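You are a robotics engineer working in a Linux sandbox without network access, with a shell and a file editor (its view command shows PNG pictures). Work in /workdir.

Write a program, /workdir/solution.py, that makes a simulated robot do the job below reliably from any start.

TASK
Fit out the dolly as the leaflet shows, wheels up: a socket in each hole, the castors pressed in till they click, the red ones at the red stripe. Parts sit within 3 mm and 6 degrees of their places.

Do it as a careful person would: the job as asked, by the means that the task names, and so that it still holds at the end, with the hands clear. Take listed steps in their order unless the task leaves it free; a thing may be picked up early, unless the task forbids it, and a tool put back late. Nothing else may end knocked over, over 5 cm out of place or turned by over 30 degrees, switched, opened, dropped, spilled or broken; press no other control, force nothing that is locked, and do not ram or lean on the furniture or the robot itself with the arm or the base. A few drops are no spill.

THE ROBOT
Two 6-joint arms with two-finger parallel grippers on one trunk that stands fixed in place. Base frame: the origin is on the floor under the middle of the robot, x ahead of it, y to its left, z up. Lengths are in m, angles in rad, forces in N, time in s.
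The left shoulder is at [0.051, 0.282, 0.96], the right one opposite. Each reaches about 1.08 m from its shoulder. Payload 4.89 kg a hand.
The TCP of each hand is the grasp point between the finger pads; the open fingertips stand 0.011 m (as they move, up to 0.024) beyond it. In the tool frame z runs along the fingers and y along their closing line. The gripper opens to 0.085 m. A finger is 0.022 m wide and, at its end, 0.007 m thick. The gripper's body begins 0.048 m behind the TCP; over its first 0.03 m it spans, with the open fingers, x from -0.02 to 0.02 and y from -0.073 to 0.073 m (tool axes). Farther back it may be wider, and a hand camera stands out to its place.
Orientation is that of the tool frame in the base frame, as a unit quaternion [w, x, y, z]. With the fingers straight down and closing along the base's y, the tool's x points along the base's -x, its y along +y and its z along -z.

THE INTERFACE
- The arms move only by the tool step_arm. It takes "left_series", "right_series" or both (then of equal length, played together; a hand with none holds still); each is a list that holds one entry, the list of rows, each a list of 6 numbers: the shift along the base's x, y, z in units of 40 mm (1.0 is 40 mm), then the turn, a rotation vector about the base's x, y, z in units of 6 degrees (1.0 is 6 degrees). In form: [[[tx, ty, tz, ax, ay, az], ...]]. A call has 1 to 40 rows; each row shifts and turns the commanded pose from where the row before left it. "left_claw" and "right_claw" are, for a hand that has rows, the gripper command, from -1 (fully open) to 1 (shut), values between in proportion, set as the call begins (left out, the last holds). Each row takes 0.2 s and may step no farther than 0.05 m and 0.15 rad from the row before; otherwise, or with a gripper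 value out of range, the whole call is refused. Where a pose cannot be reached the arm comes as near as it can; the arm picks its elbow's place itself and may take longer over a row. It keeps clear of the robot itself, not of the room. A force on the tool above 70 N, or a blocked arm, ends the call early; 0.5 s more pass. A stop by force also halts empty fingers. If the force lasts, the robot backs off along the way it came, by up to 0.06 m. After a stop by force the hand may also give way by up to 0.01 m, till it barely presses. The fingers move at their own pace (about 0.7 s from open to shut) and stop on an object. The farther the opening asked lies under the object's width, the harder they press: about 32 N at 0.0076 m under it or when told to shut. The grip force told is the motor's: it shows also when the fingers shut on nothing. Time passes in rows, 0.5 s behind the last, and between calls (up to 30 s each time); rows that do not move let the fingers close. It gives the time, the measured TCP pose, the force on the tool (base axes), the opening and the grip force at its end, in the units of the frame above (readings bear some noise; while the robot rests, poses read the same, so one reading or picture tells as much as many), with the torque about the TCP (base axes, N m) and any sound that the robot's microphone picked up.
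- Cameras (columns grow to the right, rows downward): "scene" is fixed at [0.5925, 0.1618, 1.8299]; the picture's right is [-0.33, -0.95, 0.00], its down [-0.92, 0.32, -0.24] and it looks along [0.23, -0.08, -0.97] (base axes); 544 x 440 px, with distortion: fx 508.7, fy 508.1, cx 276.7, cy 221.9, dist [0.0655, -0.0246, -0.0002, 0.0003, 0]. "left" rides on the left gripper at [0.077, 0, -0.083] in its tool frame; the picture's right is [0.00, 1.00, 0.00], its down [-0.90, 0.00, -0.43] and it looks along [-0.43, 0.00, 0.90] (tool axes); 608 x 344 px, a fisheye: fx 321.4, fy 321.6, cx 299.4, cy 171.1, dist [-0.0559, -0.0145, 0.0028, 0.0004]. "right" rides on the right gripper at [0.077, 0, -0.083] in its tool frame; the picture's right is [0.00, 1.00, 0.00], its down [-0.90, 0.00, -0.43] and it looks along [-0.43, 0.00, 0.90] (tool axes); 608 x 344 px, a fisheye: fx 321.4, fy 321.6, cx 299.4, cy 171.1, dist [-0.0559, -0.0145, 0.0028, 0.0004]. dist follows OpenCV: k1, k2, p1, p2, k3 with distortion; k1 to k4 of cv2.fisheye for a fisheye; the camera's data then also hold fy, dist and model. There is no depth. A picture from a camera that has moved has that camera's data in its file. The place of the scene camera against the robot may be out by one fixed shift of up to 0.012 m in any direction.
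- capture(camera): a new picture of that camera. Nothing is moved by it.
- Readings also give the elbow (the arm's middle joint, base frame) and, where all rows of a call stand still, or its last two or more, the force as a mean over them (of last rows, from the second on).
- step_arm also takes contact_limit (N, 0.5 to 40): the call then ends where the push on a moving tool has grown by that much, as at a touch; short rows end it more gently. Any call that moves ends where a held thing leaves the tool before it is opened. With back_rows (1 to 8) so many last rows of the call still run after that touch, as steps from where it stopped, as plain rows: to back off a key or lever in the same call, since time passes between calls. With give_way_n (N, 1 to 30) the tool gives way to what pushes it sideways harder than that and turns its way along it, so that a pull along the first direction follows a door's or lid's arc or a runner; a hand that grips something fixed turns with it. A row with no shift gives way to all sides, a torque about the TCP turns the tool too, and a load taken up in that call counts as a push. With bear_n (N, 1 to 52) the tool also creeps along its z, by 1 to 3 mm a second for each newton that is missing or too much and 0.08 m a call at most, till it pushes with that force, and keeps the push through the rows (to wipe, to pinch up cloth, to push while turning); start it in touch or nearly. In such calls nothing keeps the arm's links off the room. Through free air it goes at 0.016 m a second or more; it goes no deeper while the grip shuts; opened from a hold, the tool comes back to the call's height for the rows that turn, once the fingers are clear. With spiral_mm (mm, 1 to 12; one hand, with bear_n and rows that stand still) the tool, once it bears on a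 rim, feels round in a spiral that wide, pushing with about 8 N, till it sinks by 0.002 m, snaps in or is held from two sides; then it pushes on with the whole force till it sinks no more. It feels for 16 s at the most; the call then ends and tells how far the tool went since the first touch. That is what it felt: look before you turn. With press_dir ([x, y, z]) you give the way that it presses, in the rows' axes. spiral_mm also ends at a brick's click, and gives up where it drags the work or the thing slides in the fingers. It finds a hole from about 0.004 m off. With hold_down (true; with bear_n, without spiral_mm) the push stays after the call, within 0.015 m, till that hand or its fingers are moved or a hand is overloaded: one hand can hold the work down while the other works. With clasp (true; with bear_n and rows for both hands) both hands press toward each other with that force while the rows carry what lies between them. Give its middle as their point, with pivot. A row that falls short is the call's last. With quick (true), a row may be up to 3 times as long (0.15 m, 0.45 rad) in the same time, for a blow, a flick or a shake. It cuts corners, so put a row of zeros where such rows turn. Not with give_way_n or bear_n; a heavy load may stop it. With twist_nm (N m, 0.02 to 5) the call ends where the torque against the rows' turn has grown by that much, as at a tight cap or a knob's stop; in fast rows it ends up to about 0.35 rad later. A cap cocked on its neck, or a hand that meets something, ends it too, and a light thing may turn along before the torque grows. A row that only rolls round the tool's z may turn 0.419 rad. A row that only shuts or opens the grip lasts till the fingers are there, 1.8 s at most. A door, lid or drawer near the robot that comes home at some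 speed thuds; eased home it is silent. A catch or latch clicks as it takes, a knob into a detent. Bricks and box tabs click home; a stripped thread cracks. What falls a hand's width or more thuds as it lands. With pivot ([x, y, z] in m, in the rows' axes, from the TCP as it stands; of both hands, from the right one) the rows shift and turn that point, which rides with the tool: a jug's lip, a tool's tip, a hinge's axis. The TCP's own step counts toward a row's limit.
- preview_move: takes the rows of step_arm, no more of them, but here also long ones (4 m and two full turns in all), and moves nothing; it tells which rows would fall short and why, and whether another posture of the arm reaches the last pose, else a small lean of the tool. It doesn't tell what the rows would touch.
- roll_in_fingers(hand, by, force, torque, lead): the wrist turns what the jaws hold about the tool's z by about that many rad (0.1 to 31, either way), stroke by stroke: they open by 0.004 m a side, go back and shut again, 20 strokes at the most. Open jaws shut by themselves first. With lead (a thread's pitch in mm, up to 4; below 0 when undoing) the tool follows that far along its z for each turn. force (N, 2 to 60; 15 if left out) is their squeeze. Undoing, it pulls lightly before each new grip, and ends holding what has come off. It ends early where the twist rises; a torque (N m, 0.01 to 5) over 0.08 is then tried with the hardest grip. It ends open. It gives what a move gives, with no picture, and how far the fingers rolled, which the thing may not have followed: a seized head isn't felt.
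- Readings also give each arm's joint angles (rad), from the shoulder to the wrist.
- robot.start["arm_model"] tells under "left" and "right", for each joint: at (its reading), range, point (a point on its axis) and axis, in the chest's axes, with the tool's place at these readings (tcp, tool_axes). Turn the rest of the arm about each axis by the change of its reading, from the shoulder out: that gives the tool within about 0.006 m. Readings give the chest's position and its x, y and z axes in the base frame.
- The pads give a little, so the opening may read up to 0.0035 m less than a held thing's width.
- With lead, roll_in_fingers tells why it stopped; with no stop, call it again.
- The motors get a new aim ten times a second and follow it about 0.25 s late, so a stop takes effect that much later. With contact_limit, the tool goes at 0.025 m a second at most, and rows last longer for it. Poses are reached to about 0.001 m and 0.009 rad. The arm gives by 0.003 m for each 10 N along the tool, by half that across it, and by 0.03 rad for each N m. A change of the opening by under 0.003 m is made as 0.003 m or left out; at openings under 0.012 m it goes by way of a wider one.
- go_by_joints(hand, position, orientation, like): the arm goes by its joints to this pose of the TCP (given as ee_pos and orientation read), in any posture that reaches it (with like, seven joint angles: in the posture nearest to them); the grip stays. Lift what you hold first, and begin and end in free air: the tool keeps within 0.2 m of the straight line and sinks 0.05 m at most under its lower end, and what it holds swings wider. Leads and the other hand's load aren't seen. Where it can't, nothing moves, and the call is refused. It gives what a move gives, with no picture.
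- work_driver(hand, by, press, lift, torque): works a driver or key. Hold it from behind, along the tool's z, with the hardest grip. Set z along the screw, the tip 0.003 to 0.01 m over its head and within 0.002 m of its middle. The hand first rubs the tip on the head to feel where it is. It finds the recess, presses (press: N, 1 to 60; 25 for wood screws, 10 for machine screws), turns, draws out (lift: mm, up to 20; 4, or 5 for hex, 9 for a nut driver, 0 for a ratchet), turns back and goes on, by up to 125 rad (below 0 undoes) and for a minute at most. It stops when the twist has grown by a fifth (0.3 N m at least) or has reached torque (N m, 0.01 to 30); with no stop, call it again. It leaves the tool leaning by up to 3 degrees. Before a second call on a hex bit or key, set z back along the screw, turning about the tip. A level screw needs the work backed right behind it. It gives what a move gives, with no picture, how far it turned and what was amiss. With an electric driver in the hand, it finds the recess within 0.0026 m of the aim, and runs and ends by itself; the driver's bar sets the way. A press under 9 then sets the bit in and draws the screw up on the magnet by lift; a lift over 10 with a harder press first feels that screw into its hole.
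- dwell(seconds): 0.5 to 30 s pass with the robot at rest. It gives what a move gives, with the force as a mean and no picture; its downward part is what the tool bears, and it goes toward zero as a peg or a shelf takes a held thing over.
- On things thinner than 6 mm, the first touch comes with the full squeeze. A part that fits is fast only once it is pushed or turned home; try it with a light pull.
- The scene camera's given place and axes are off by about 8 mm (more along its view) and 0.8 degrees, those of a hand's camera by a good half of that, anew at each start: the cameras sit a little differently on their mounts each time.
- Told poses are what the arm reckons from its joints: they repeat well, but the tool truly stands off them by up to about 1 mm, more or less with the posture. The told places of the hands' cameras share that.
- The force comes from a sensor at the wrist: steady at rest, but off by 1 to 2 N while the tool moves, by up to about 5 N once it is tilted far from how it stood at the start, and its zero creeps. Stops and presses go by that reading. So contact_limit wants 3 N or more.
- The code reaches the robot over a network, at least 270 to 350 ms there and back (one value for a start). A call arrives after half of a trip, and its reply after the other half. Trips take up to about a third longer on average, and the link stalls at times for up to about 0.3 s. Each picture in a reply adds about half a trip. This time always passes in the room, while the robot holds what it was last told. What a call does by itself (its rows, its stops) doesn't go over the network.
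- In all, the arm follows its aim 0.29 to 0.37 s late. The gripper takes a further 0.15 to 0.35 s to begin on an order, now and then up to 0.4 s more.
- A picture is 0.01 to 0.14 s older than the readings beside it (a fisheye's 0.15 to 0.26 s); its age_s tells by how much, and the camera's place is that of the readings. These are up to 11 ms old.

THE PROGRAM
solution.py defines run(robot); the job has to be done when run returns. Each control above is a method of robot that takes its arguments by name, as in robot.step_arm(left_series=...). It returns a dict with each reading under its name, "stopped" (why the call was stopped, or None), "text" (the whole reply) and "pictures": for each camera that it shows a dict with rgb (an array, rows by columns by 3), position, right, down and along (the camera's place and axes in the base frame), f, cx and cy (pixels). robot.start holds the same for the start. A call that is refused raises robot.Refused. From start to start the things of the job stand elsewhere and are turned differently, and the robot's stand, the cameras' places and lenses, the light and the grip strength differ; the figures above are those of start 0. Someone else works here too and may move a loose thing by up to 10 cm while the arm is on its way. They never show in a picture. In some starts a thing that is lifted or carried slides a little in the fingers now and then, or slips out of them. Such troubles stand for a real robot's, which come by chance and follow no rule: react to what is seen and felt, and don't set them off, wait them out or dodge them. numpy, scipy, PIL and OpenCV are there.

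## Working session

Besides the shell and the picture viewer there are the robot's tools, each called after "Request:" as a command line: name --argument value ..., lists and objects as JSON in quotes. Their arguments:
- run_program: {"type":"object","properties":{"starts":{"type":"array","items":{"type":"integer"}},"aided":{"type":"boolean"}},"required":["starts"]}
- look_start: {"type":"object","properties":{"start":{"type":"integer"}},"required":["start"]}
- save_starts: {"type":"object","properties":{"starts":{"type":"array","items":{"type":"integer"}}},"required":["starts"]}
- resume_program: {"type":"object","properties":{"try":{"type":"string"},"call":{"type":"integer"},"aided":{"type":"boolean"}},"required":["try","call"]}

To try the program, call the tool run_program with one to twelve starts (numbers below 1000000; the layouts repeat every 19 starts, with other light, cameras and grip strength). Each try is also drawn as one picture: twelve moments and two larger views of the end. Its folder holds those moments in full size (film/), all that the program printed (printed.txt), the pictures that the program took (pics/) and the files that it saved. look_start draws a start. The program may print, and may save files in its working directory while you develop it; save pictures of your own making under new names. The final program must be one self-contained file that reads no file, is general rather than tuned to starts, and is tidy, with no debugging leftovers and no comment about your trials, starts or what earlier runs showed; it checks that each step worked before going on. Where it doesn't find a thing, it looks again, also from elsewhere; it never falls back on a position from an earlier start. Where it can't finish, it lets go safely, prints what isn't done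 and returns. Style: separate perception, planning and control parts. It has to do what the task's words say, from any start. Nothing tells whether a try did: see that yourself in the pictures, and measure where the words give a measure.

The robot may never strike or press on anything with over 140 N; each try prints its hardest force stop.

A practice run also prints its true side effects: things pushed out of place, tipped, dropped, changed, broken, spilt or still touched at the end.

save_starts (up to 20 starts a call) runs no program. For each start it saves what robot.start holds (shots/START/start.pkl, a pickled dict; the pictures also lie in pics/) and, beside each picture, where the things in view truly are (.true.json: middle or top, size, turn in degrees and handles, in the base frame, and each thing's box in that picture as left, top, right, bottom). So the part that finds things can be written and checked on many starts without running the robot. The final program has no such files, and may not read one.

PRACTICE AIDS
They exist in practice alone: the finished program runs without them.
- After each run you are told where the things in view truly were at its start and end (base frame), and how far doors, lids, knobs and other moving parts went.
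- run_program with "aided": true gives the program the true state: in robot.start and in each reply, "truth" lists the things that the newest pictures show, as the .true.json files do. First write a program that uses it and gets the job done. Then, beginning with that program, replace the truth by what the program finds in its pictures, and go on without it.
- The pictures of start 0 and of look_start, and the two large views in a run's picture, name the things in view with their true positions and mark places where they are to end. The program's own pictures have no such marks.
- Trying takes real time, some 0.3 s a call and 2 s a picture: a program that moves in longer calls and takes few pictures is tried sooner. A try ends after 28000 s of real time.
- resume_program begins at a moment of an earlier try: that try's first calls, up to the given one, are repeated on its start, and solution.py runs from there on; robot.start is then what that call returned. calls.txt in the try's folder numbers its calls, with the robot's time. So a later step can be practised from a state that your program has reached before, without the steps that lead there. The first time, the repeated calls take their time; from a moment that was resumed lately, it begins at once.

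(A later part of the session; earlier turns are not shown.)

```bash
cd /workdir && cat src/c_planning.py src/d_control.py
```

```text
# =====================================================================================
# Planning
# =====================================================================================

def ramp(value, free, full):
    """0 up to `free`, 1 at `full`, rising with the square between and beyond."""
    return np.maximum((value - free) / (full - free), 0) ** 2


class Chain:
    """Kinematics of one arm: a turret, three parallel joints, and a wrist of two.

    The right arm is the mirror image of the left one.
    """

    UPPER_ARM, FOREARM, OFFSET, WRIST, HAND = 0.425, 0.392, 0.134, 0.1, 0.242

    def __init__(self, start, side):
        model = start["arm_model"][side]
        chest = frame(np.array(start["chest axes"]).T, start["chest position"])
        self.side = side
        self.sign = 1 if side == "left" else -1
        self.mirror = np.diag([1.0, self.sign, 1, 1])
        self.foot = shift(spot(chest, np.array(model["point"][0]))) @ self.mirror
        self.limits = np.delete(model["range"], 2, axis=0)

    def joints(self, tools):
        """Joint angles with the elbow up; beyond its reach the arm is given as stretched."""
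        local = inverse(self.foot) @ tools @ self.mirror
        wrist = spot(local, -self.HAND * Z)
        span = np.maximum(length(wrist[..., :2]), self.OFFSET)
        heading = np.arctan2(wrist[..., 1], wrist[..., 0]) + np.arcsin(self.OFFSET / span)
        local = turn(Z, -heading) @ local
        along = local[..., :3, 2]
        pitch = np.arctan2(-along[..., 0], -along[..., 2])
        swing = np.arcsin(np.clip(along[..., 1], -1, 1))
        link = turn(Y, pitch)[..., :3, 0]
        roll = np.arctan2((local[..., :3, 1] * link).sum(-1), -(local[..., :3, 0] * link).sum(-1))
        end = spot(local, -self.HAND * Z) - self.WRIST * link
        square = end[..., 0] ** 2 + end[..., 2] ** 2 - self.UPPER_ARM ** 2 - self.FOREARM ** 2
        elbow = np.arccos(np.clip(square / (2 * self.UPPER_ARM * self.FOREARM), -1, 1))
        shoulder = np.arctan2(end[..., 0], end[..., 2]) - np.arctan2(
            self.FOREARM * np.sin(elbow), self.UPPER_ARM + self.FOREARM * np.cos(elbow))
        return np.stack([-heading, shoulder, elbow, shoulder + elbow - pitch,
                         swing + np.pi / 2, -roll], -1)

    def links(self, joints):
        """Poses at the elbow, at the forearm's end, at the wrist's middle, and of the tool."""
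        turret, shoulder, elbow, bend, swing, roll = np.moveaxis(joints, -1, 0)
        upper = self.foot @ turn(Z, -turret) @ turn(Y, shoulder) @ shift(self.UPPER_ARM * Z)
        fore = upper @ turn(Y, elbow) @ shift(self.FOREARM * Z)
        wrist = fore @ turn(Y, -bend) @ shift((self.WRIST, -self.OFFSET, 0))
        tool = (wrist @ turn(X, swing - np.pi / 2) @ turn(Z, roll) @ turn(Y, np.pi)
                @ shift(self.HAND * Z) @ self.mirror)
        return upper, fore, wrist, tool

    def balls(self, joints):
        """Middles of balls, ARM_RADIUS large, that stand for the arm behind the hand."""
        upper, fore, wrist, _ = self.links(joints)
        return np.stack([spot(upper, -0.04 * Y), spot(upper, -0.13 * Y),
                         spot(fore, -self.FOREARM / 2 * Z), spot(fore, 0 * Z),
                         spot(wrist, -self.WRIST * X), spot(wrist, 0 * Z)], -2)

    def strain(self, joints):
        """How awkward a posture is; infinite where the arm could not be trusted to get there."""
        room = np.minimum(joints - self.limits[:, 0], self.limits[:, 1] - joints).min(-1)
        elbow, swing = joints[..., 2], np.abs(joints[..., 4] - np.pi / 2)
        cost = ramp(elbow, 0.9, 0.35) + ramp(swing, 0.8, 1.15) + ramp(room, 0.2, 0.05)
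        return np.where((elbow > 0.3) & (swing < 1.2) & (room > 0.04), cost, np.inf)

    def can_follow(self, joints):
        inside = (joints > self.limits[:, 0] + 0.01) & (joints < self.limits[:, 1] - 0.01)
        smooth = np.abs(np.diff(joints, axis=0)).max() < 0.5
        return smooth and inside[1:].all() and joints[1:, 2].min() > 0.2


def box_gaps(points, boxes):
    """Signed distance of each point from each box."""
    beyond = np.maximum(boxes[:, 0] - points[..., None, :], points[..., None, :] - boxes[:, 1])
    return length(np.maximum(beyond, 0)) + np.minimum(beyond.max(-1), 0)


class Room:
    """What the arm has to keep off. Gaps wider than FAR are given as FAR."""

    FAR, ARM_RADIUS = 0.02, 0.07
    BLOCKS = np.array([BENCH_BLOCK, MAT_BLOCK, DECK_BLOCK]
                      + RACK_BLOCKS + STOP_BLOCKS + KEEP_OUT_BLOCKS)
    RIMS = np.concatenate([solid.edge_points[solid.edge_points[:, 2] > 0.004]
                           for solid in BOARD.solids + DECK.solids if solid.colour == WOOD])

    def __init__(self, board, parts):
        self.board, self.to_board = board, inverse(board)
        skins = [moved(part.pose, part.kind.shape.skin) for part in parts]
        self.points = np.concatenate([moved(board, self.RIMS)] + skins)
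        self.tree = cKDTree(self.points)

    def block_gaps(self, poses, points):
        """For each pose, the least gap between the points that it carries and the fixed things."""
        placed = moved(self.to_board @ poses, points)
        low, high = placed.min((0, 1)) - self.FAR, placed.max((0, 1)) + self.FAR
        near = ((self.BLOCKS[:, 0] < high) & (self.BLOCKS[:, 1] > low)).all(1)
        return box_gaps(placed, self.BLOCKS[near]).min((1, 2), initial=self.FAR)

    def hand_gaps(self, tools, opening):
        boxes = hand_blocks(round(opening * 1000))
        gaps = self.block_gaps(tools, np.concatenate(both_halves(boxes)))
        middles = spot(tools, -0.07 * Z)
        reach = 0.16 + length(middles - middles.mean(0)).max()
        local = moved(inverse(tools), self.points[length(self.points - middles.mean(0)) < reach])
        local[..., 1] = np.abs(local[..., 1])
        low, high = boxes[:, 0].min(0) - self.FAR, boxes[:, 1].max(0) + self.FAR
        tool, point = np.nonzero(((local > low) & (local < high)).all(-1))
        np.minimum.at(gaps, tool, box_gaps(local[tool, point], boxes).min(1))
        return gaps

    def arm_gaps(self, chain, joints):
        balls = chain.balls(joints)
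        fixed = box_gaps(moved(self.to_board, balls), self.BLOCKS).min(-1)
        loose = self.tree.query(balls, distance_upper_bound=self.ARM_RADIUS + self.FAR)[0]
        return np.minimum(np.minimum(fixed, loose).min(-1) - self.ARM_RADIUS, self.FAR)

    def part_gaps(self, kind, poses):
        points = kind.shape.skin[::3]
        loose = self.tree.query(moved(poses, points), distance_upper_bound=self.FAR)[0]
        return np.minimum(self.block_gaps(poses, points), loose.min(-1))


def line(first, last, count=12):
    """Poses along the straight way from one pose to another."""
    share = np.linspace(0, 1, count)
    rotation = turn(turn_between(first, last), share)[:, :3, :3] @ first[:3, :3]
    return frame(rotation, first[:3, 3] + share[:, None] * (last[:3, 3] - first[:3, 3]))


def path_gaps(chain, room, path, opening, load=None):
    """Gaps along a path, or None if the arm cannot follow it. A load is (kind, pose in tool)."""
    joints = chain.joints(path)
    if not chain.can_follow(joints):
        return None
    gaps = np.minimum(room.hand_gaps(path, opening), room.arm_gaps(chain, joints))
    if load is not None:
        gaps = np.minimum(gaps, room.part_gaps(load[0], path @ load[1]))
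    return gaps


def find_path(chain, room, start, goal, opening, load=None):
    """The lowest roomy way between two poses: up, across as the joints would turn, and down."""
    best, best_gap = None, 0.002
    for rise, straight in product((0, 0.025, 0.05, 0.08, 0.12, 0.17), (True, False)):
        ends = np.array([start, goal])
        ends[:, 2, 3] = np.maximum(ends[:, 2, 3], ends[:, 2, 3].min() + rise)
        across = chain.links(np.linspace(*chain.joints(ends), 48))[3]
        if straight:
            across[:, :3, :3] = np.concatenate([ends[:1], across[1:-1], ends[1:]])[:, :3, :3]
            across[:, :3, 3] = np.linspace(*ends[:, :3, 3], len(across))
        path = np.concatenate([line(start, ends[0], 4), across, line(ends[1], goal, 4)])
        gaps = path_gaps(chain, room, path, opening, load)
        if gaps is None:
            continue
        from_ends = np.minimum(length(path[:, :3, 3] - start[:3, 3]) + Room.FAR - gaps[0],
                               length(path[:, :3, 3] - goal[:3, 3]) + Room.FAR - gaps[-1])
        allowance = np.maximum(Room.FAR - gaps[[0, -1]].min() - from_ends / 3, 0)
        gap = (gaps + allowance).min()
        if gap > best_gap:
            best, best_gap = path, gap
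        if gap > 0.9 * Room.FAR:
            break
    return best


# The tool pointing down with its camera on the robot's side, in the board's frame.
POINTING_DOWN = frame(np.array([-Y, -X, -Z]).T)


def viewpoints(chain, room, target, distance, lean, roll):
    """Free poses from which the camera sees the target, those most like the wish first.

    The wish is the tool's lean away from the robot and its roll, both in degrees.
    """
    changes = np.array(list(product((0, 12, 24, 36, -12), (0, 15, -15), (0, 25, -25))))
    leans, sways, rolls = ((changes + (lean, 0, roll * chain.sign)) * DEGREE).T
    tools = room.board @ turn(X, leans) @ turn(Y, sways) @ POINTING_DOWN @ turn(Z, rolls)
    aim = spot(CAMERA_MOUNT, distance * unit(Z - 0.08 * Y))
    tools[:, :3, 3] += target - spot(tools, aim)
    joints = chain.joints(tools)
    costs = length(changes / (20, 20, 40)) + chain.strain(joints)
    gaps = np.minimum(room.hand_gaps(tools, WIDE_OPEN), room.arm_gaps(chain, joints))
    return [tools[k] for k in np.argsort(costs) if np.isfinite(costs[k]) and gaps[k] >= Room.FAR]


def resting_pose(chain):
    """Fingers down, drawn back from the bench on the arm's own side."""
    return frame(np.diag([-1.0, 1, -1]), (0.42, 0.3 * chain.sign, 1.06))


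# =====================================================================================
# Control
# =====================================================================================

class Arm:
    """One arm with its hand and camera. Moves give True if they ran to their end."""

    ROW_SHIFT, ROW_TURN, MOST_ROWS = 0.04, 6 * DEGREE, 40
    STILL = [0.0] * 6

    def __init__(self, robot, side):
        self.robot, self.side = robot, side
        self.chain = Chain(robot.start, side)
        self.camera = Camera(robot.start["pictures"][side])
        self.sounds = []
        self.take_readings(robot.start)

    def take_readings(self, reply):
        w, x, y, z = reply[f"{self.side}_orientation"]
        rotation = Rotation.from_quat([x, y, z, w]).as_matrix()
        self.pose = frame(rotation, reply[f"{self.side}_ee_pos"])
        self.force = np.array(reply[f"{self.side}_contact_force"])
        self.opening = float(np.clip(reply[f"{self.side}_grip_width"], 0, WIDE_OPEN))
        self.sounds += [text for text in reply["text"].splitlines() if text.startswith("heard")]

    def heard(self, word):
        return any(word in sound for sound in self.sounds)

    def play(self, rows, opening=None, **options):
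        if opening is not None:
            options[f"{self.side}_claw"] = float(np.clip(1 - 2 * opening / WIDE_OPEN, -1, 1))
        for first in range(0, len(rows), self.MOST_ROWS):
            series = {f"{self.side}_series": [rows[first:first + self.MOST_ROWS]]}
            reply = self.robot.step_arm(**series, **options)
            self.take_readings(reply)
            if reply["stopped"]:
                return False
        return True

    def follow(self, path, stride=0.035, swing=0.13, **options):
        """Go along the poses, by at most `stride` and `swing` a row, easing in and out."""
        path = np.concatenate([self.pose[None], path])
        effort = np.maximum(length(np.diff(path[:, :3, 3], axis=0)) / stride,
                            length(turn_between(path[:-1], path[1:])) / swing) + 1e-9
        marks = np.r_[0, np.cumsum(effort)]
        pace = np.r_[0.4, np.ones(max(int(np.ceil(marks[-1] - 0.8)), 0)), 0.4]
        index = np.interp(np.r_[0, np.cumsum(pace)] / pace.sum() * marks[-1], marks,
                          np.arange(len(path)))
        before = np.minimum(index.astype(int), len(path) - 2)
        first, last, share = path[before], path[before + 1], index - before
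        poses = turn(turn_between(first, last), share) @ first
        places = first[:, :3, 3] + share[:, None] * (last[:, :3, 3] - first[:, :3, 3])
        rows = np.c_[np.diff(places, axis=0) / self.ROW_SHIFT,
                     turn_between(poses[:-1], poses[1:]) / self.ROW_TURN]
        return self.play(rows.tolist() + [self.STILL] * 2, **options)

    def go(self, pose, **options):
        return self.follow(pose[None], **options)

    def is_at(self, pose):
        return (length(self.pose[:3, 3] - pose[:3, 3]) < 0.004
                and length(turn_between(self.pose, pose)) < 2 * DEGREE)

    def grip(self, opening):
        self.play([self.STILL] * 4, opening)

    def view(self):
        picture = self.robot.capture(camera=self.side)["pictures"][self.side]
        return View(self.camera, picture, self.pose[:3, 3], self.opening)
```

```bash
cd /workdir && cat dev/t_find.py dev/t_cal.py dev/collect.py && sed -n 1,40p dev/t_col.py && cat dev/base.py && cat dev/exp7.py
```

```text
from t_col import *
import sol
def compare(part,T):
    c=spot(part.pose,MID[part.kind]); t=min((t for t in T if KINDS.get(t['name']) is part.kind),key=lambda t:length(c-t['centre']))
    yaw=np.degrees(np.arctan2(part.pose[1,0],part.pose[0,0])); tl=tilt(part.pose[:3,2])/DEGREE
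    return length(c-t['centre'])*1000, 0 if part.kind is SOCKET else (yaw-t['yaw']+180)%360-180, tl-t['tilt']
if __name__=='__main__':
  ims=[]
  for f in sorted(glob.glob('/workdir/runs/*/survey.pkl')):
    s,d,cams,V,T=load(f)
    if sys.argv[1:] and str(s) not in sys.argv[1:]: continue
    B,m=find_board(V); B,D,q=calibrate(V,B,find_deck(V,B)); t=time.time(); tr=[]
    sol.TRACE=lambda n,pl,p,e,c: tr.append('%s%.2f/%.2f'%(n[0],e,c))
    P=find_parts(V,B,D,[]); print(s,'%.1fs'%(time.time()-t),' '.join(tr)); print('    ',' | '.join('%s %.1f %.0f %.0f'%(p.kind.name[0],*compare(p,T)) for p in P))
    pickle.dump(dict(B=B,D=D,mounts={h:c.mount for h,c in cams.items()},hues={h:c.mat_hue for h,c in cams.items()},tools=[v.tool for v in V],parts=[(p.kind.name,p.pose) for p in P]),open(f.replace('survey','cal'),'wb'))
    for p in P:
        e=compare(p,T)
        if e[0]>2.5 or abs(e[1])>3 or abs(e[2])>3:
            for v in p.views[:4]: ims.append(cv2.getRectSubPix(draw(v,[(p.kind.shape,p.pose)],2.5,fixtures(B,D)+as_screens(P)),(300,300),tuple(v.pixels(spot(p.pose,p.kind.shape.middle)[None])[0]*2.5)))
  if ims: sheet(ims[:30],'/workdir/v/a.png',6,1)
import sys,time,pickle,glob; sys.path.insert(0,'/workdir/dev')
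from sol import *
from t_board import deck as DECKS
from sheet import sheet
np.set_printoptions(suppress=True,precision=2,linewidth=170)
def load(f):
    d=pickle.load(open(f,'rb')); s=int(f.split('start')[1].split('/')[0])
    cams={k:Camera(p) for k,p in d['start']['pictures'].items()}
    V=[View(cams[e['side']],e['picture'],e['place'],e['opening']) for e in d['views']]
    T={}
    for e in d['views']:
        for t in e['truth']: T[t['name'],tuple(np.round(t['centre'],2))]=t
    return s,d,cams,V,list(T.values())
def draw(v,items,scale=2,screens=()):
    im=cv2.resize(v.rgb[:,:,::-1],None,fx=scale,fy=scale,interpolation=cv2.INTER_CUBIC)
    for shape,pose in items:
        i=v.shown_edges(shape,pose,screens)
        for u in (v.pixels(moved(pose,shape.edge_points[i]))+.5)*scale-.5: cv2.circle(im,tuple(np.round(u).astype(int)),1,(255,255,0),-1)
    return im
if __name__=='__main__':
  for f in sorted(glob.glob('/workdir/runs/*/survey.pkl')):
    s,d,cams,V,T=load(f); t=time.time()
    B,m=find_board(V); B0=B; D=find_deck(V,B); B,D,q=calibrate(V,B,D)
    o=np.array((*DECKS[s%19],0.752))
    print(s,(B0[:3,3]-o)*1000,(B[:3,3]-o)*1000,(D[:3,3]-o)*1000,np.degrees(np.arctan2(B[1,0],B[0,0])).round(2),q.round(2),round(time.time()-t,1),
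      [np.r_[(inverse(CAMERA_MOUNT)@cams[h].mount)[:3,3],turn_between(CAMERA_MOUNT,cams[h].mount)]*1000 for h in ('left','right')],np.round(max(length(v.tool[:3,3]-v.told[:3,3]) for v in V)*1000,1))
    pickle.dump(dict(B=B,D=D,mounts={h:c.mount for h,c in cams.items()},tools=[v.tool for v in V]),open(f.replace('survey','cal'),'wb'))
    if s==72: sheet([draw(v,[(BOARD,B),(DECK,D),(pad_shape(v.millimetres),v.tool)],1.5,[(BOARD,B),(DECK,D)]) for v in V[:3]+V[7:]],'/workdir/v/a.png',2,1)

import pickle, time
SURVEY = [(0.3, -0.02, 0.32, 0, 0), (0.3, 0, 0.31, 0, 90), (0.27, 0, 0.3, 20, 155), (0.28, 0, 0.31, 0, -90), (0.08, 0, 0.3, 15, 0)]
def run(robot):
    views = [View(Camera(p), p) for p in robot.start["pictures"].values()]
    board, mark = find_board(views)
    room = Room(board, [])
    log = []
    arms = [Arm(robot, side) for side in ("left", "right")]
    for arm in arms:
        path = find_path(arm.chain, room, arm.pose, resting_pose(arm.chain), WIDE_OPEN)
        _ = (path is not None and arm.follow(path), arm.is_at(resting_pose(arm.chain)))
    for arm in arms:
        for x, y, distance, lean, roll in SURVEY:
            for pose in viewpoints(arm.chain, room, spot(board, np.array([-x * arm.chain.sign, y, 0.01])), distance, lean, roll):
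                path = find_path(arm.chain, room, arm.pose, pose, WIDE_OPEN)
                if path is not None:
                    ok = arm.follow(path)
                    assert ok and arm.is_at(pose)
                    reply = robot.capture(camera=arm.side)
                    log.append(dict(side=arm.side, picture=reply["pictures"][arm.side], place=arm.pose[:3, 3], opening=arm.opening, truth=reply.get("truth")))
                    break
        arm.follow(find_path(arm.chain, room, arm.pose, resting_pose(arm.chain), WIDE_OPEN))
    pickle.dump(dict(start=robot.start, views=log), open("survey.pkl", "wb"))
from t_cal import *
KINDS={'castor socket':SOCKET,'grey castor':GREY_CASTOR,'red braked castor':RED_CASTOR}
MID={SOCKET:np.array([0,0,-0.006]),GREY_CASTOR:np.array([0.011,0,0.0195]),RED_CASTOR:np.array([0.017,0,0.0195])}
def loadcal(f):
    s,d,cams,V,T=load(f); c=pickle.load(open(f.replace('survey','cal'),'rb'))
    for h in cams: cams[h].mount=c['mounts'][h]
    for v,t in zip(V,c['tools']): v.tool=t
    return s,V,T,c['B'],c['D']
def refit(kind,pose,V,screens,reaches=(5,3,2)):
    back=inverse(np.array([v.pose for v in V]))
    x,n,b=fit_edges([(v,kind.shape) for v in V],lambda x:back@pose@twist(x,kind.centre),np.array([.003]*3+[.15]*3),reaches,screens)
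    return pose@twist(x,kind.centre),b.sum()/max(n.sum(),1)
if __name__=='__main__':
  rows=[]
  for f in sorted(glob.glob('/workdir/runs/*/survey.pkl')):
    s,V,T,B,D=loadcal(f); P=[]
    for t in T:
        k=KINDS.get(t['name'])
        if k is None: continue
        near=[v for v in V if length(v.pose[:3,3]-t['centre'])<0.42]; best=(None,0)
        if k is SOCKET: Rs=[turn(Z,a*DEGREE)@turn(X,t['tilt']*DEGREE) for a in (range(0,360,20) if t['tilt']>5 else [0])]
        else: Rs=[turn(Z,t['yaw']*DEGREE)@turn(X,sg*t['tilt']*DEGREE)@turn(Y,p*DEGREE) for sg in (-1,1) for p in ((0,) if t['tilt'] in (0,91) else range(-60,61,15))]
        for R in Rs:
            pose=shift(t['centre'])@R@shift(-MID[k]); r=refit(k,pose,near,[(BOARD,B),(DECK,D)])
            if r[1]>best[1]: best=r
        P.append((k,best[0],best[1]))
    print(s,[(k.name[0],round(q,2)) for k,p,q in P])
    refs=[]
    for iv,v in enumerate(V):
        rays=v.camera.rays[::3]@v.pose[:3,:3].T; eye=v.pose[:3,3]; depth=np.full(len(rays),np.inf); col=np.full(len(rays),-1)
        for sh,p in [(Shape([Solid(corners(block((-.6,.55),(-.2,.18),(-.1,-.0121))),BENCH,spacing=1)]),B),(BOARD,B),(DECK,D),(finger_shape(v.millimetres),v.tool)]+[(k.shape,p) for k,p,q in P]:
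            b=inverse(p); r,c=sh.cast(spot(b,eye),rays@b[:3,:3].T)
            if sh is finger_shape(v.millimetres): c=c*0-1
            if sh is DECK: c=np.where(c==RED,9,c)
            col=np.where(r<depth,c,col); depth=np.minimum(r,depth)
        col[depth>0.45]=-1
        L=np.log(cv2.GaussianBlur(v.rgb.astype(np.float32),(0,0),0.8)+6).reshape(-1,3)[::3]; F=np.c_[L[:,0]-L[:,1],L[:,2]-L[:,1],L[:,1]]
        g=np.median(F[col==GREEN],0); w=np.median(F[col==WOOD],0); refs.append(np.r_[g,w-g])
        for c in range(10):
            i=np.nonzero(col==c)[0]; i=RANDOM.permutation(i)[:300]
import numpy as np, pickle, time, os, sys
from scipy.spatial.transform import Rotation as Rot
def q2R(q): return Rot.from_quat([q[1],q[2],q[3],q[0]]).as_matrix()
R0=np.diag([-1.,1,-1])
def Rz(a): return Rot.from_rotvec([0,0,np.radians(a)]).as_matrix()
def Ry(a): return Rot.from_rotvec([0,np.radians(a),0]).as_matrix()
def Rx(a): return Rot.from_rotvec([np.radians(a),0,0]).as_matrix()
class Dev:
    def __init__(s,robot):
        s.r=robot; s.last=robot.start; s.log=[]
    def pose(s,h): return np.array(s.last[h+'_ee_pos']),q2R(s.last[h+'_orientation'])
    def step(s,**kw):
        t=time.time()
        s.last=s.r.step_arm(**kw)
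        s.dt=time.time()-t
        return s.last
    def move(s,h,p,R,claw=None,v=0.04,w=0.12,settle=2,**kw):
        p0,Rc=s.pose(h)
        d=np.array(p)-p0; rv=Rot.from_matrix(R@Rc.T).as_rotvec()
        n=int(max(1,np.ceil(max(np.linalg.norm(d)/v,np.linalg.norm(rv)/w))))
        rows=[list(map(float,np.r_[d/n/0.04,rv/n/np.radians(6)]))]*n+[[0.]*6]*settle
        a={h+'_series':[rows]}
        if claw is not None: a[h+'_claw']=claw
        s.step(**a,**kw)
        p1,R1=s.pose(h)
        print(h,'t',s.last['t'],'n',n,'err',np.round((p1-p)*1000,1),np.round(np.degrees(Rot.from_matrix(R1@R.T).as_rotvec()),2),'F',s.last[h+'_contact_force'],'w',s.last[h+'_grip_width'],s.last['stopped'],list(s.last.get('pictures',{})),'dt %.1f'%s.dt)
        return s.last
    def snap(s,cam,tag=''):
        r=s.r.capture(camera=cam)
        s.log.append(dict(tag=tag,cam=cam,reply=r,state={k:v for k,v in s.last.items() if k!='pictures'}))
        return r
    def look(s,h,target,dist,yaw,pitch,tag='',claw=None):
        # camera axis through target; pitch = tool lean
        R=Rz(yaw)@Ry(-pitch)@R0
        al=R@np.array([-0.43,0,0.903]); cp=np.array(target)-dist*al
        p=cp-R@np.array([0.077,0,-0.083])
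        s.move(h,p,R,claw=claw)
        return s.snap(h,tag)
    def save(s): pickle.dump(s.log,open('log.pkl','wb'))
def claw(w): return float(np.clip(1-w/0.0425,-1,1))
def rep(d,h,tag=''):
    r=d.last; extra=[l for l in r['text'].split('\n') if not any(l.startswith(k) for k in ('t:','left_','right_','chest','left joints','right joints'))]
    print('  ',tag,'t',r['t'],'p',r[h+'_ee_pos'],'F',r[h+'_contact_force'],'M',r[h+'_moment'],'w',r[h+'_grip_width'],r[h+'_gripper_force'],'stop',r['stopped'],extra)
def rows(d,h,shift,n=1,still=2,tag='',**kw):
    rr=[[float(v/n/0.04) for v in shift]+[0.,0,0]]*n+[[0.]*6]*still
    d.step(**{h+'_series':[rr]},**kw); rep(d,h,tag)
def grip(d,h,w):
    d.step(**{h+'_series':[[[0.]*6]*4],h+'_claw':claw(w)}); rep(d,h,'grip')
def truth(d,cam,name):
    r=d.snap(cam,name)
    for t in r.get('truth',[]):
        if name in t['name']: print('     truth',t['name'],t['centre'],t['yaw'],t['tilt'],t['foot_top_z'])
import numpy as np, pickle, time, os, sys
from scipy.spatial.transform import Rotation as Rot
def q2R(q): return Rot.from_quat([q[1],q[2],q[3],q[0]]).as_matrix()
R0=np.diag([-1.,1,-1])
def Rz(a): return Rot.from_rotvec([0,0,np.radians(a)]).as_matrix()
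def Ry(a): return Rot.from_rotvec([0,np.radians(a),0]).as_matrix()
def Rx(a): return Rot.from_rotvec([np.radians(a),0,0]).as_matrix()
class Dev:
    def __init__(s,robot):
        s.r=robot; s.last=robot.start; s.log=[]
    def pose(s,h): return np.array(s.last[h+'_ee_pos']),q2R(s.last[h+'_orientation'])
    def step(s,**kw):
        t=time.time()
        s.last=s.r.step_arm(**kw)
        s.dt=time.time()-t
        return s.last
    def move(s,h,p,R,claw=None,v=0.04,w=0.12,settle=2,**kw):
        p0,Rc=s.pose(h)
        d=np.array(p)-p0; rv=Rot.from_matrix(R@Rc.T).as_rotvec()
        n=int(max(1,np.ceil(max(np.linalg.norm(d)/v,np.linalg.norm(rv)/w))))
        rows=[list(map(float,np.r_[d/n/0.04,rv/n/np.radians(6)]))]*n+[[0.]*6]*settle
        a={h+'_series':[rows]}
        if claw is not None: a[h+'_claw']=claw
        s.step(**a,**kw)
        p1,R1=s.pose(h)
        print(h,'t',s.last['t'],'n',n,'err',np.round((p1-p)*1000,1),np.round(np.degrees(Rot.from_matrix(R1@R.T).as_rotvec()),2),'F',s.last[h+'_contact_force'],'w',s.last[h+'_grip_width'],s.last['stopped'],list(s.last.get('pictures',{})),'dt %.1f'%s.dt)
        return s.last
    def snap(s,cam,tag=''):
        r=s.r.capture(camera=cam)
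        s.log.append(dict(tag=tag,cam=cam,reply=r,state={k:v for k,v in s.last.items() if k!='pictures'}))
        return r
    def look(s,h,target,dist,yaw,pitch,tag='',claw=None):
        # camera axis through target; pitch = tool lean
        R=Rz(yaw)@Ry(-pitch)@R0
        al=R@np.array([-0.43,0,0.903]); cp=np.array(target)-dist*al
        p=cp-R@np.array([0.077,0,-0.083])
        s.move(h,p,R,claw=claw)
        return s.snap(h,tag)
    def save(s): pickle.dump(s.log,open('log.pkl','wb'))
def claw(w): return float(np.clip(1-w/0.0425,-1,1))
def rep(d,h,tag=''):
    r=d.last; extra=[l for l in r['text'].split('\n') if not any(l.startswith(k) for k in ('t:','left_','right_','chest','left joints','right joints'))]
    print('  ',tag,'t',r['t'],'p',r[h+'_ee_pos'],'F',r[h+'_contact_force'],'M',r[h+'_moment'],'w',r[h+'_grip_width'],r[h+'_gripper_force'],'stop',r['stopped'],extra)
def rows(d,h,shift,n=1,still=2,tag='',**kw):
    rr=[[float(v/n/0.04) for v in shift]+[0.,0,0]]*n+[[0.]*6]*still
    d.step(**{h+'_series':[rr]},**kw); rep(d,h,tag)
def grip(d,h,w):
    d.step(**{h+'_series':[[[0.]*6]*4],h+'_claw':claw(w)}); rep(d,h,'grip')
def truth(d,cam,name):
    r=d.snap(cam,name)
    for t in r.get('truth',[]):
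        if name in t['name']: print('     truth',t['name'],t['centre'],t['yaw'],t['tilt'],t['foot_top_z'])

def find(d,cam,name,near):
    r=d.snap(cam,name)
    c=[t for t in r.get('truth',[]) if t['name']==name]
    if not c: print('     not seen'); return None
    t=min(c,key=lambda t:np.linalg.norm(np.array(t['centre'])-near))
    print('     truth',t['name'],t['centre'],t['yaw'],t['tilt'],t['foot_top_z']); return t
def socket(d,h,a,b):
    R=R0
    d.move(h,[a[0],a[1],0.86],R,claw=claw(0.045))
    d.move(h,[a[0],a[1],0.799],R,v=0.015); grip(d,h,0.0)
    d.move(h,[a[0],a[1],0.86],R,v=0.02)
    d.move(h,[b[0],b[1],0.86],R,v=0.03)
    d.move(h,[b[0],b[1],0.832],R,v=0.015)
    rows(d,h,[0,0,-0.028],n=7,tag='down',contact_limit=6)
    if d.last[h+'_ee_pos'][2]>0.81: rows(d,h,[0,0,0],n=1,still=4,tag='spiral',bear_n=12,spiral_mm=4,press_dir=[0,0,-1])
    grip(d,h,0.05)
    d.move(h,[b[0],b[1],0.88],R,v=0.02); find(d,h,'castor socket',[b[0],b[1],0.77])
def castor(d,h,a,b):
    R=Ry(-30)@R0; z=R[:,2]
    wc=np.array([a[0],a[1]-0.013,0.822]); p=wc-z*0.003
    d.move(h,p-z*0.09,R,claw=claw(0.07)); d.move(h,p,R,v=0.015); grip(d,h,0)
    d.move(h,p+[0,0,0.06],R,v=0.01); t=find(d,h,'grey castor',p)
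    q=p+[b[0]-a[0],b[1]-a[1],0.007+0.026]
    d.move(h,q+[0,0,0.027],R,v=0.03); t=find(d,h,'grey castor',q)
    e=np.array([b[0],b[1]-0.011,0.8085+0.053])-t['centre']; print('corr',e)
    q=q+e
    d.move(h,q+[0,0,0.002],R,v=0.01); find(d,h,'grey castor',q)
    return R,z,q
def run(robot):
    d=Dev(robot); h='left'
    socket(d,h,(0.845,0.215),(0.871,0.108))
    socket(d,h,(0.656,0.165),(0.739,0.108))
    R,z,q=castor(d,h,(0.845,0.31),(0.871,0.108))
    for k in range(26):
        rows(d,h,[0,0,-0.003 if k<6 else -0.0015],tag='down',contact_limit=25)
        if k%3==2: find(d,h,'grey castor',q)
        if d.last['stopped'] or d.last[h+'_contact_force'][2]>40: break
    find(d,h,'grey castor',q)
    for k in range(12):
        rows(d,h,[0,0,0.003],tag='up',contact_limit=20)
        if d.last[h+'_contact_force'][2]<-6: break
    find(d,h,'grey castor',q)
    rows(d,h,[0,0,-0.003],tag='relax')
    p,_=d.pose(h)
    d.step(left_series=[[[0,0,0,0,0,0.4]]*5+[[0]*6]*2],pivot=[0.871-p[0],0.108-p[1],0],twist_nm=0.3); rep(d,h,'twist')
    find(d,h,'grey castor',q)
    grip(d,h,0.07)
    p,_=d.pose(h); d.move(h,p-z*0.08,R,v=0.02); find(d,h,'grey castor',q)
    d.move(h,p-z*0.08+[0,0.1,0.05],R,v=0.03)
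    R,z,q=castor(d,h,(0.755,0.31),(0.739,0.108))
    rows(d,h,[0,0,-0.03],n=10,tag='down',contact_limit=4)
    find(d,h,'grey castor',q)
    grip(d,h,0.07)
    p,_=d.pose(h); d.move(h,p-z*0.08,R,v=0.02); find(d,h,'grey castor',q)
    robot.dwell(seconds=3); find(d,h,'grey castor',q)
    d.save()
```

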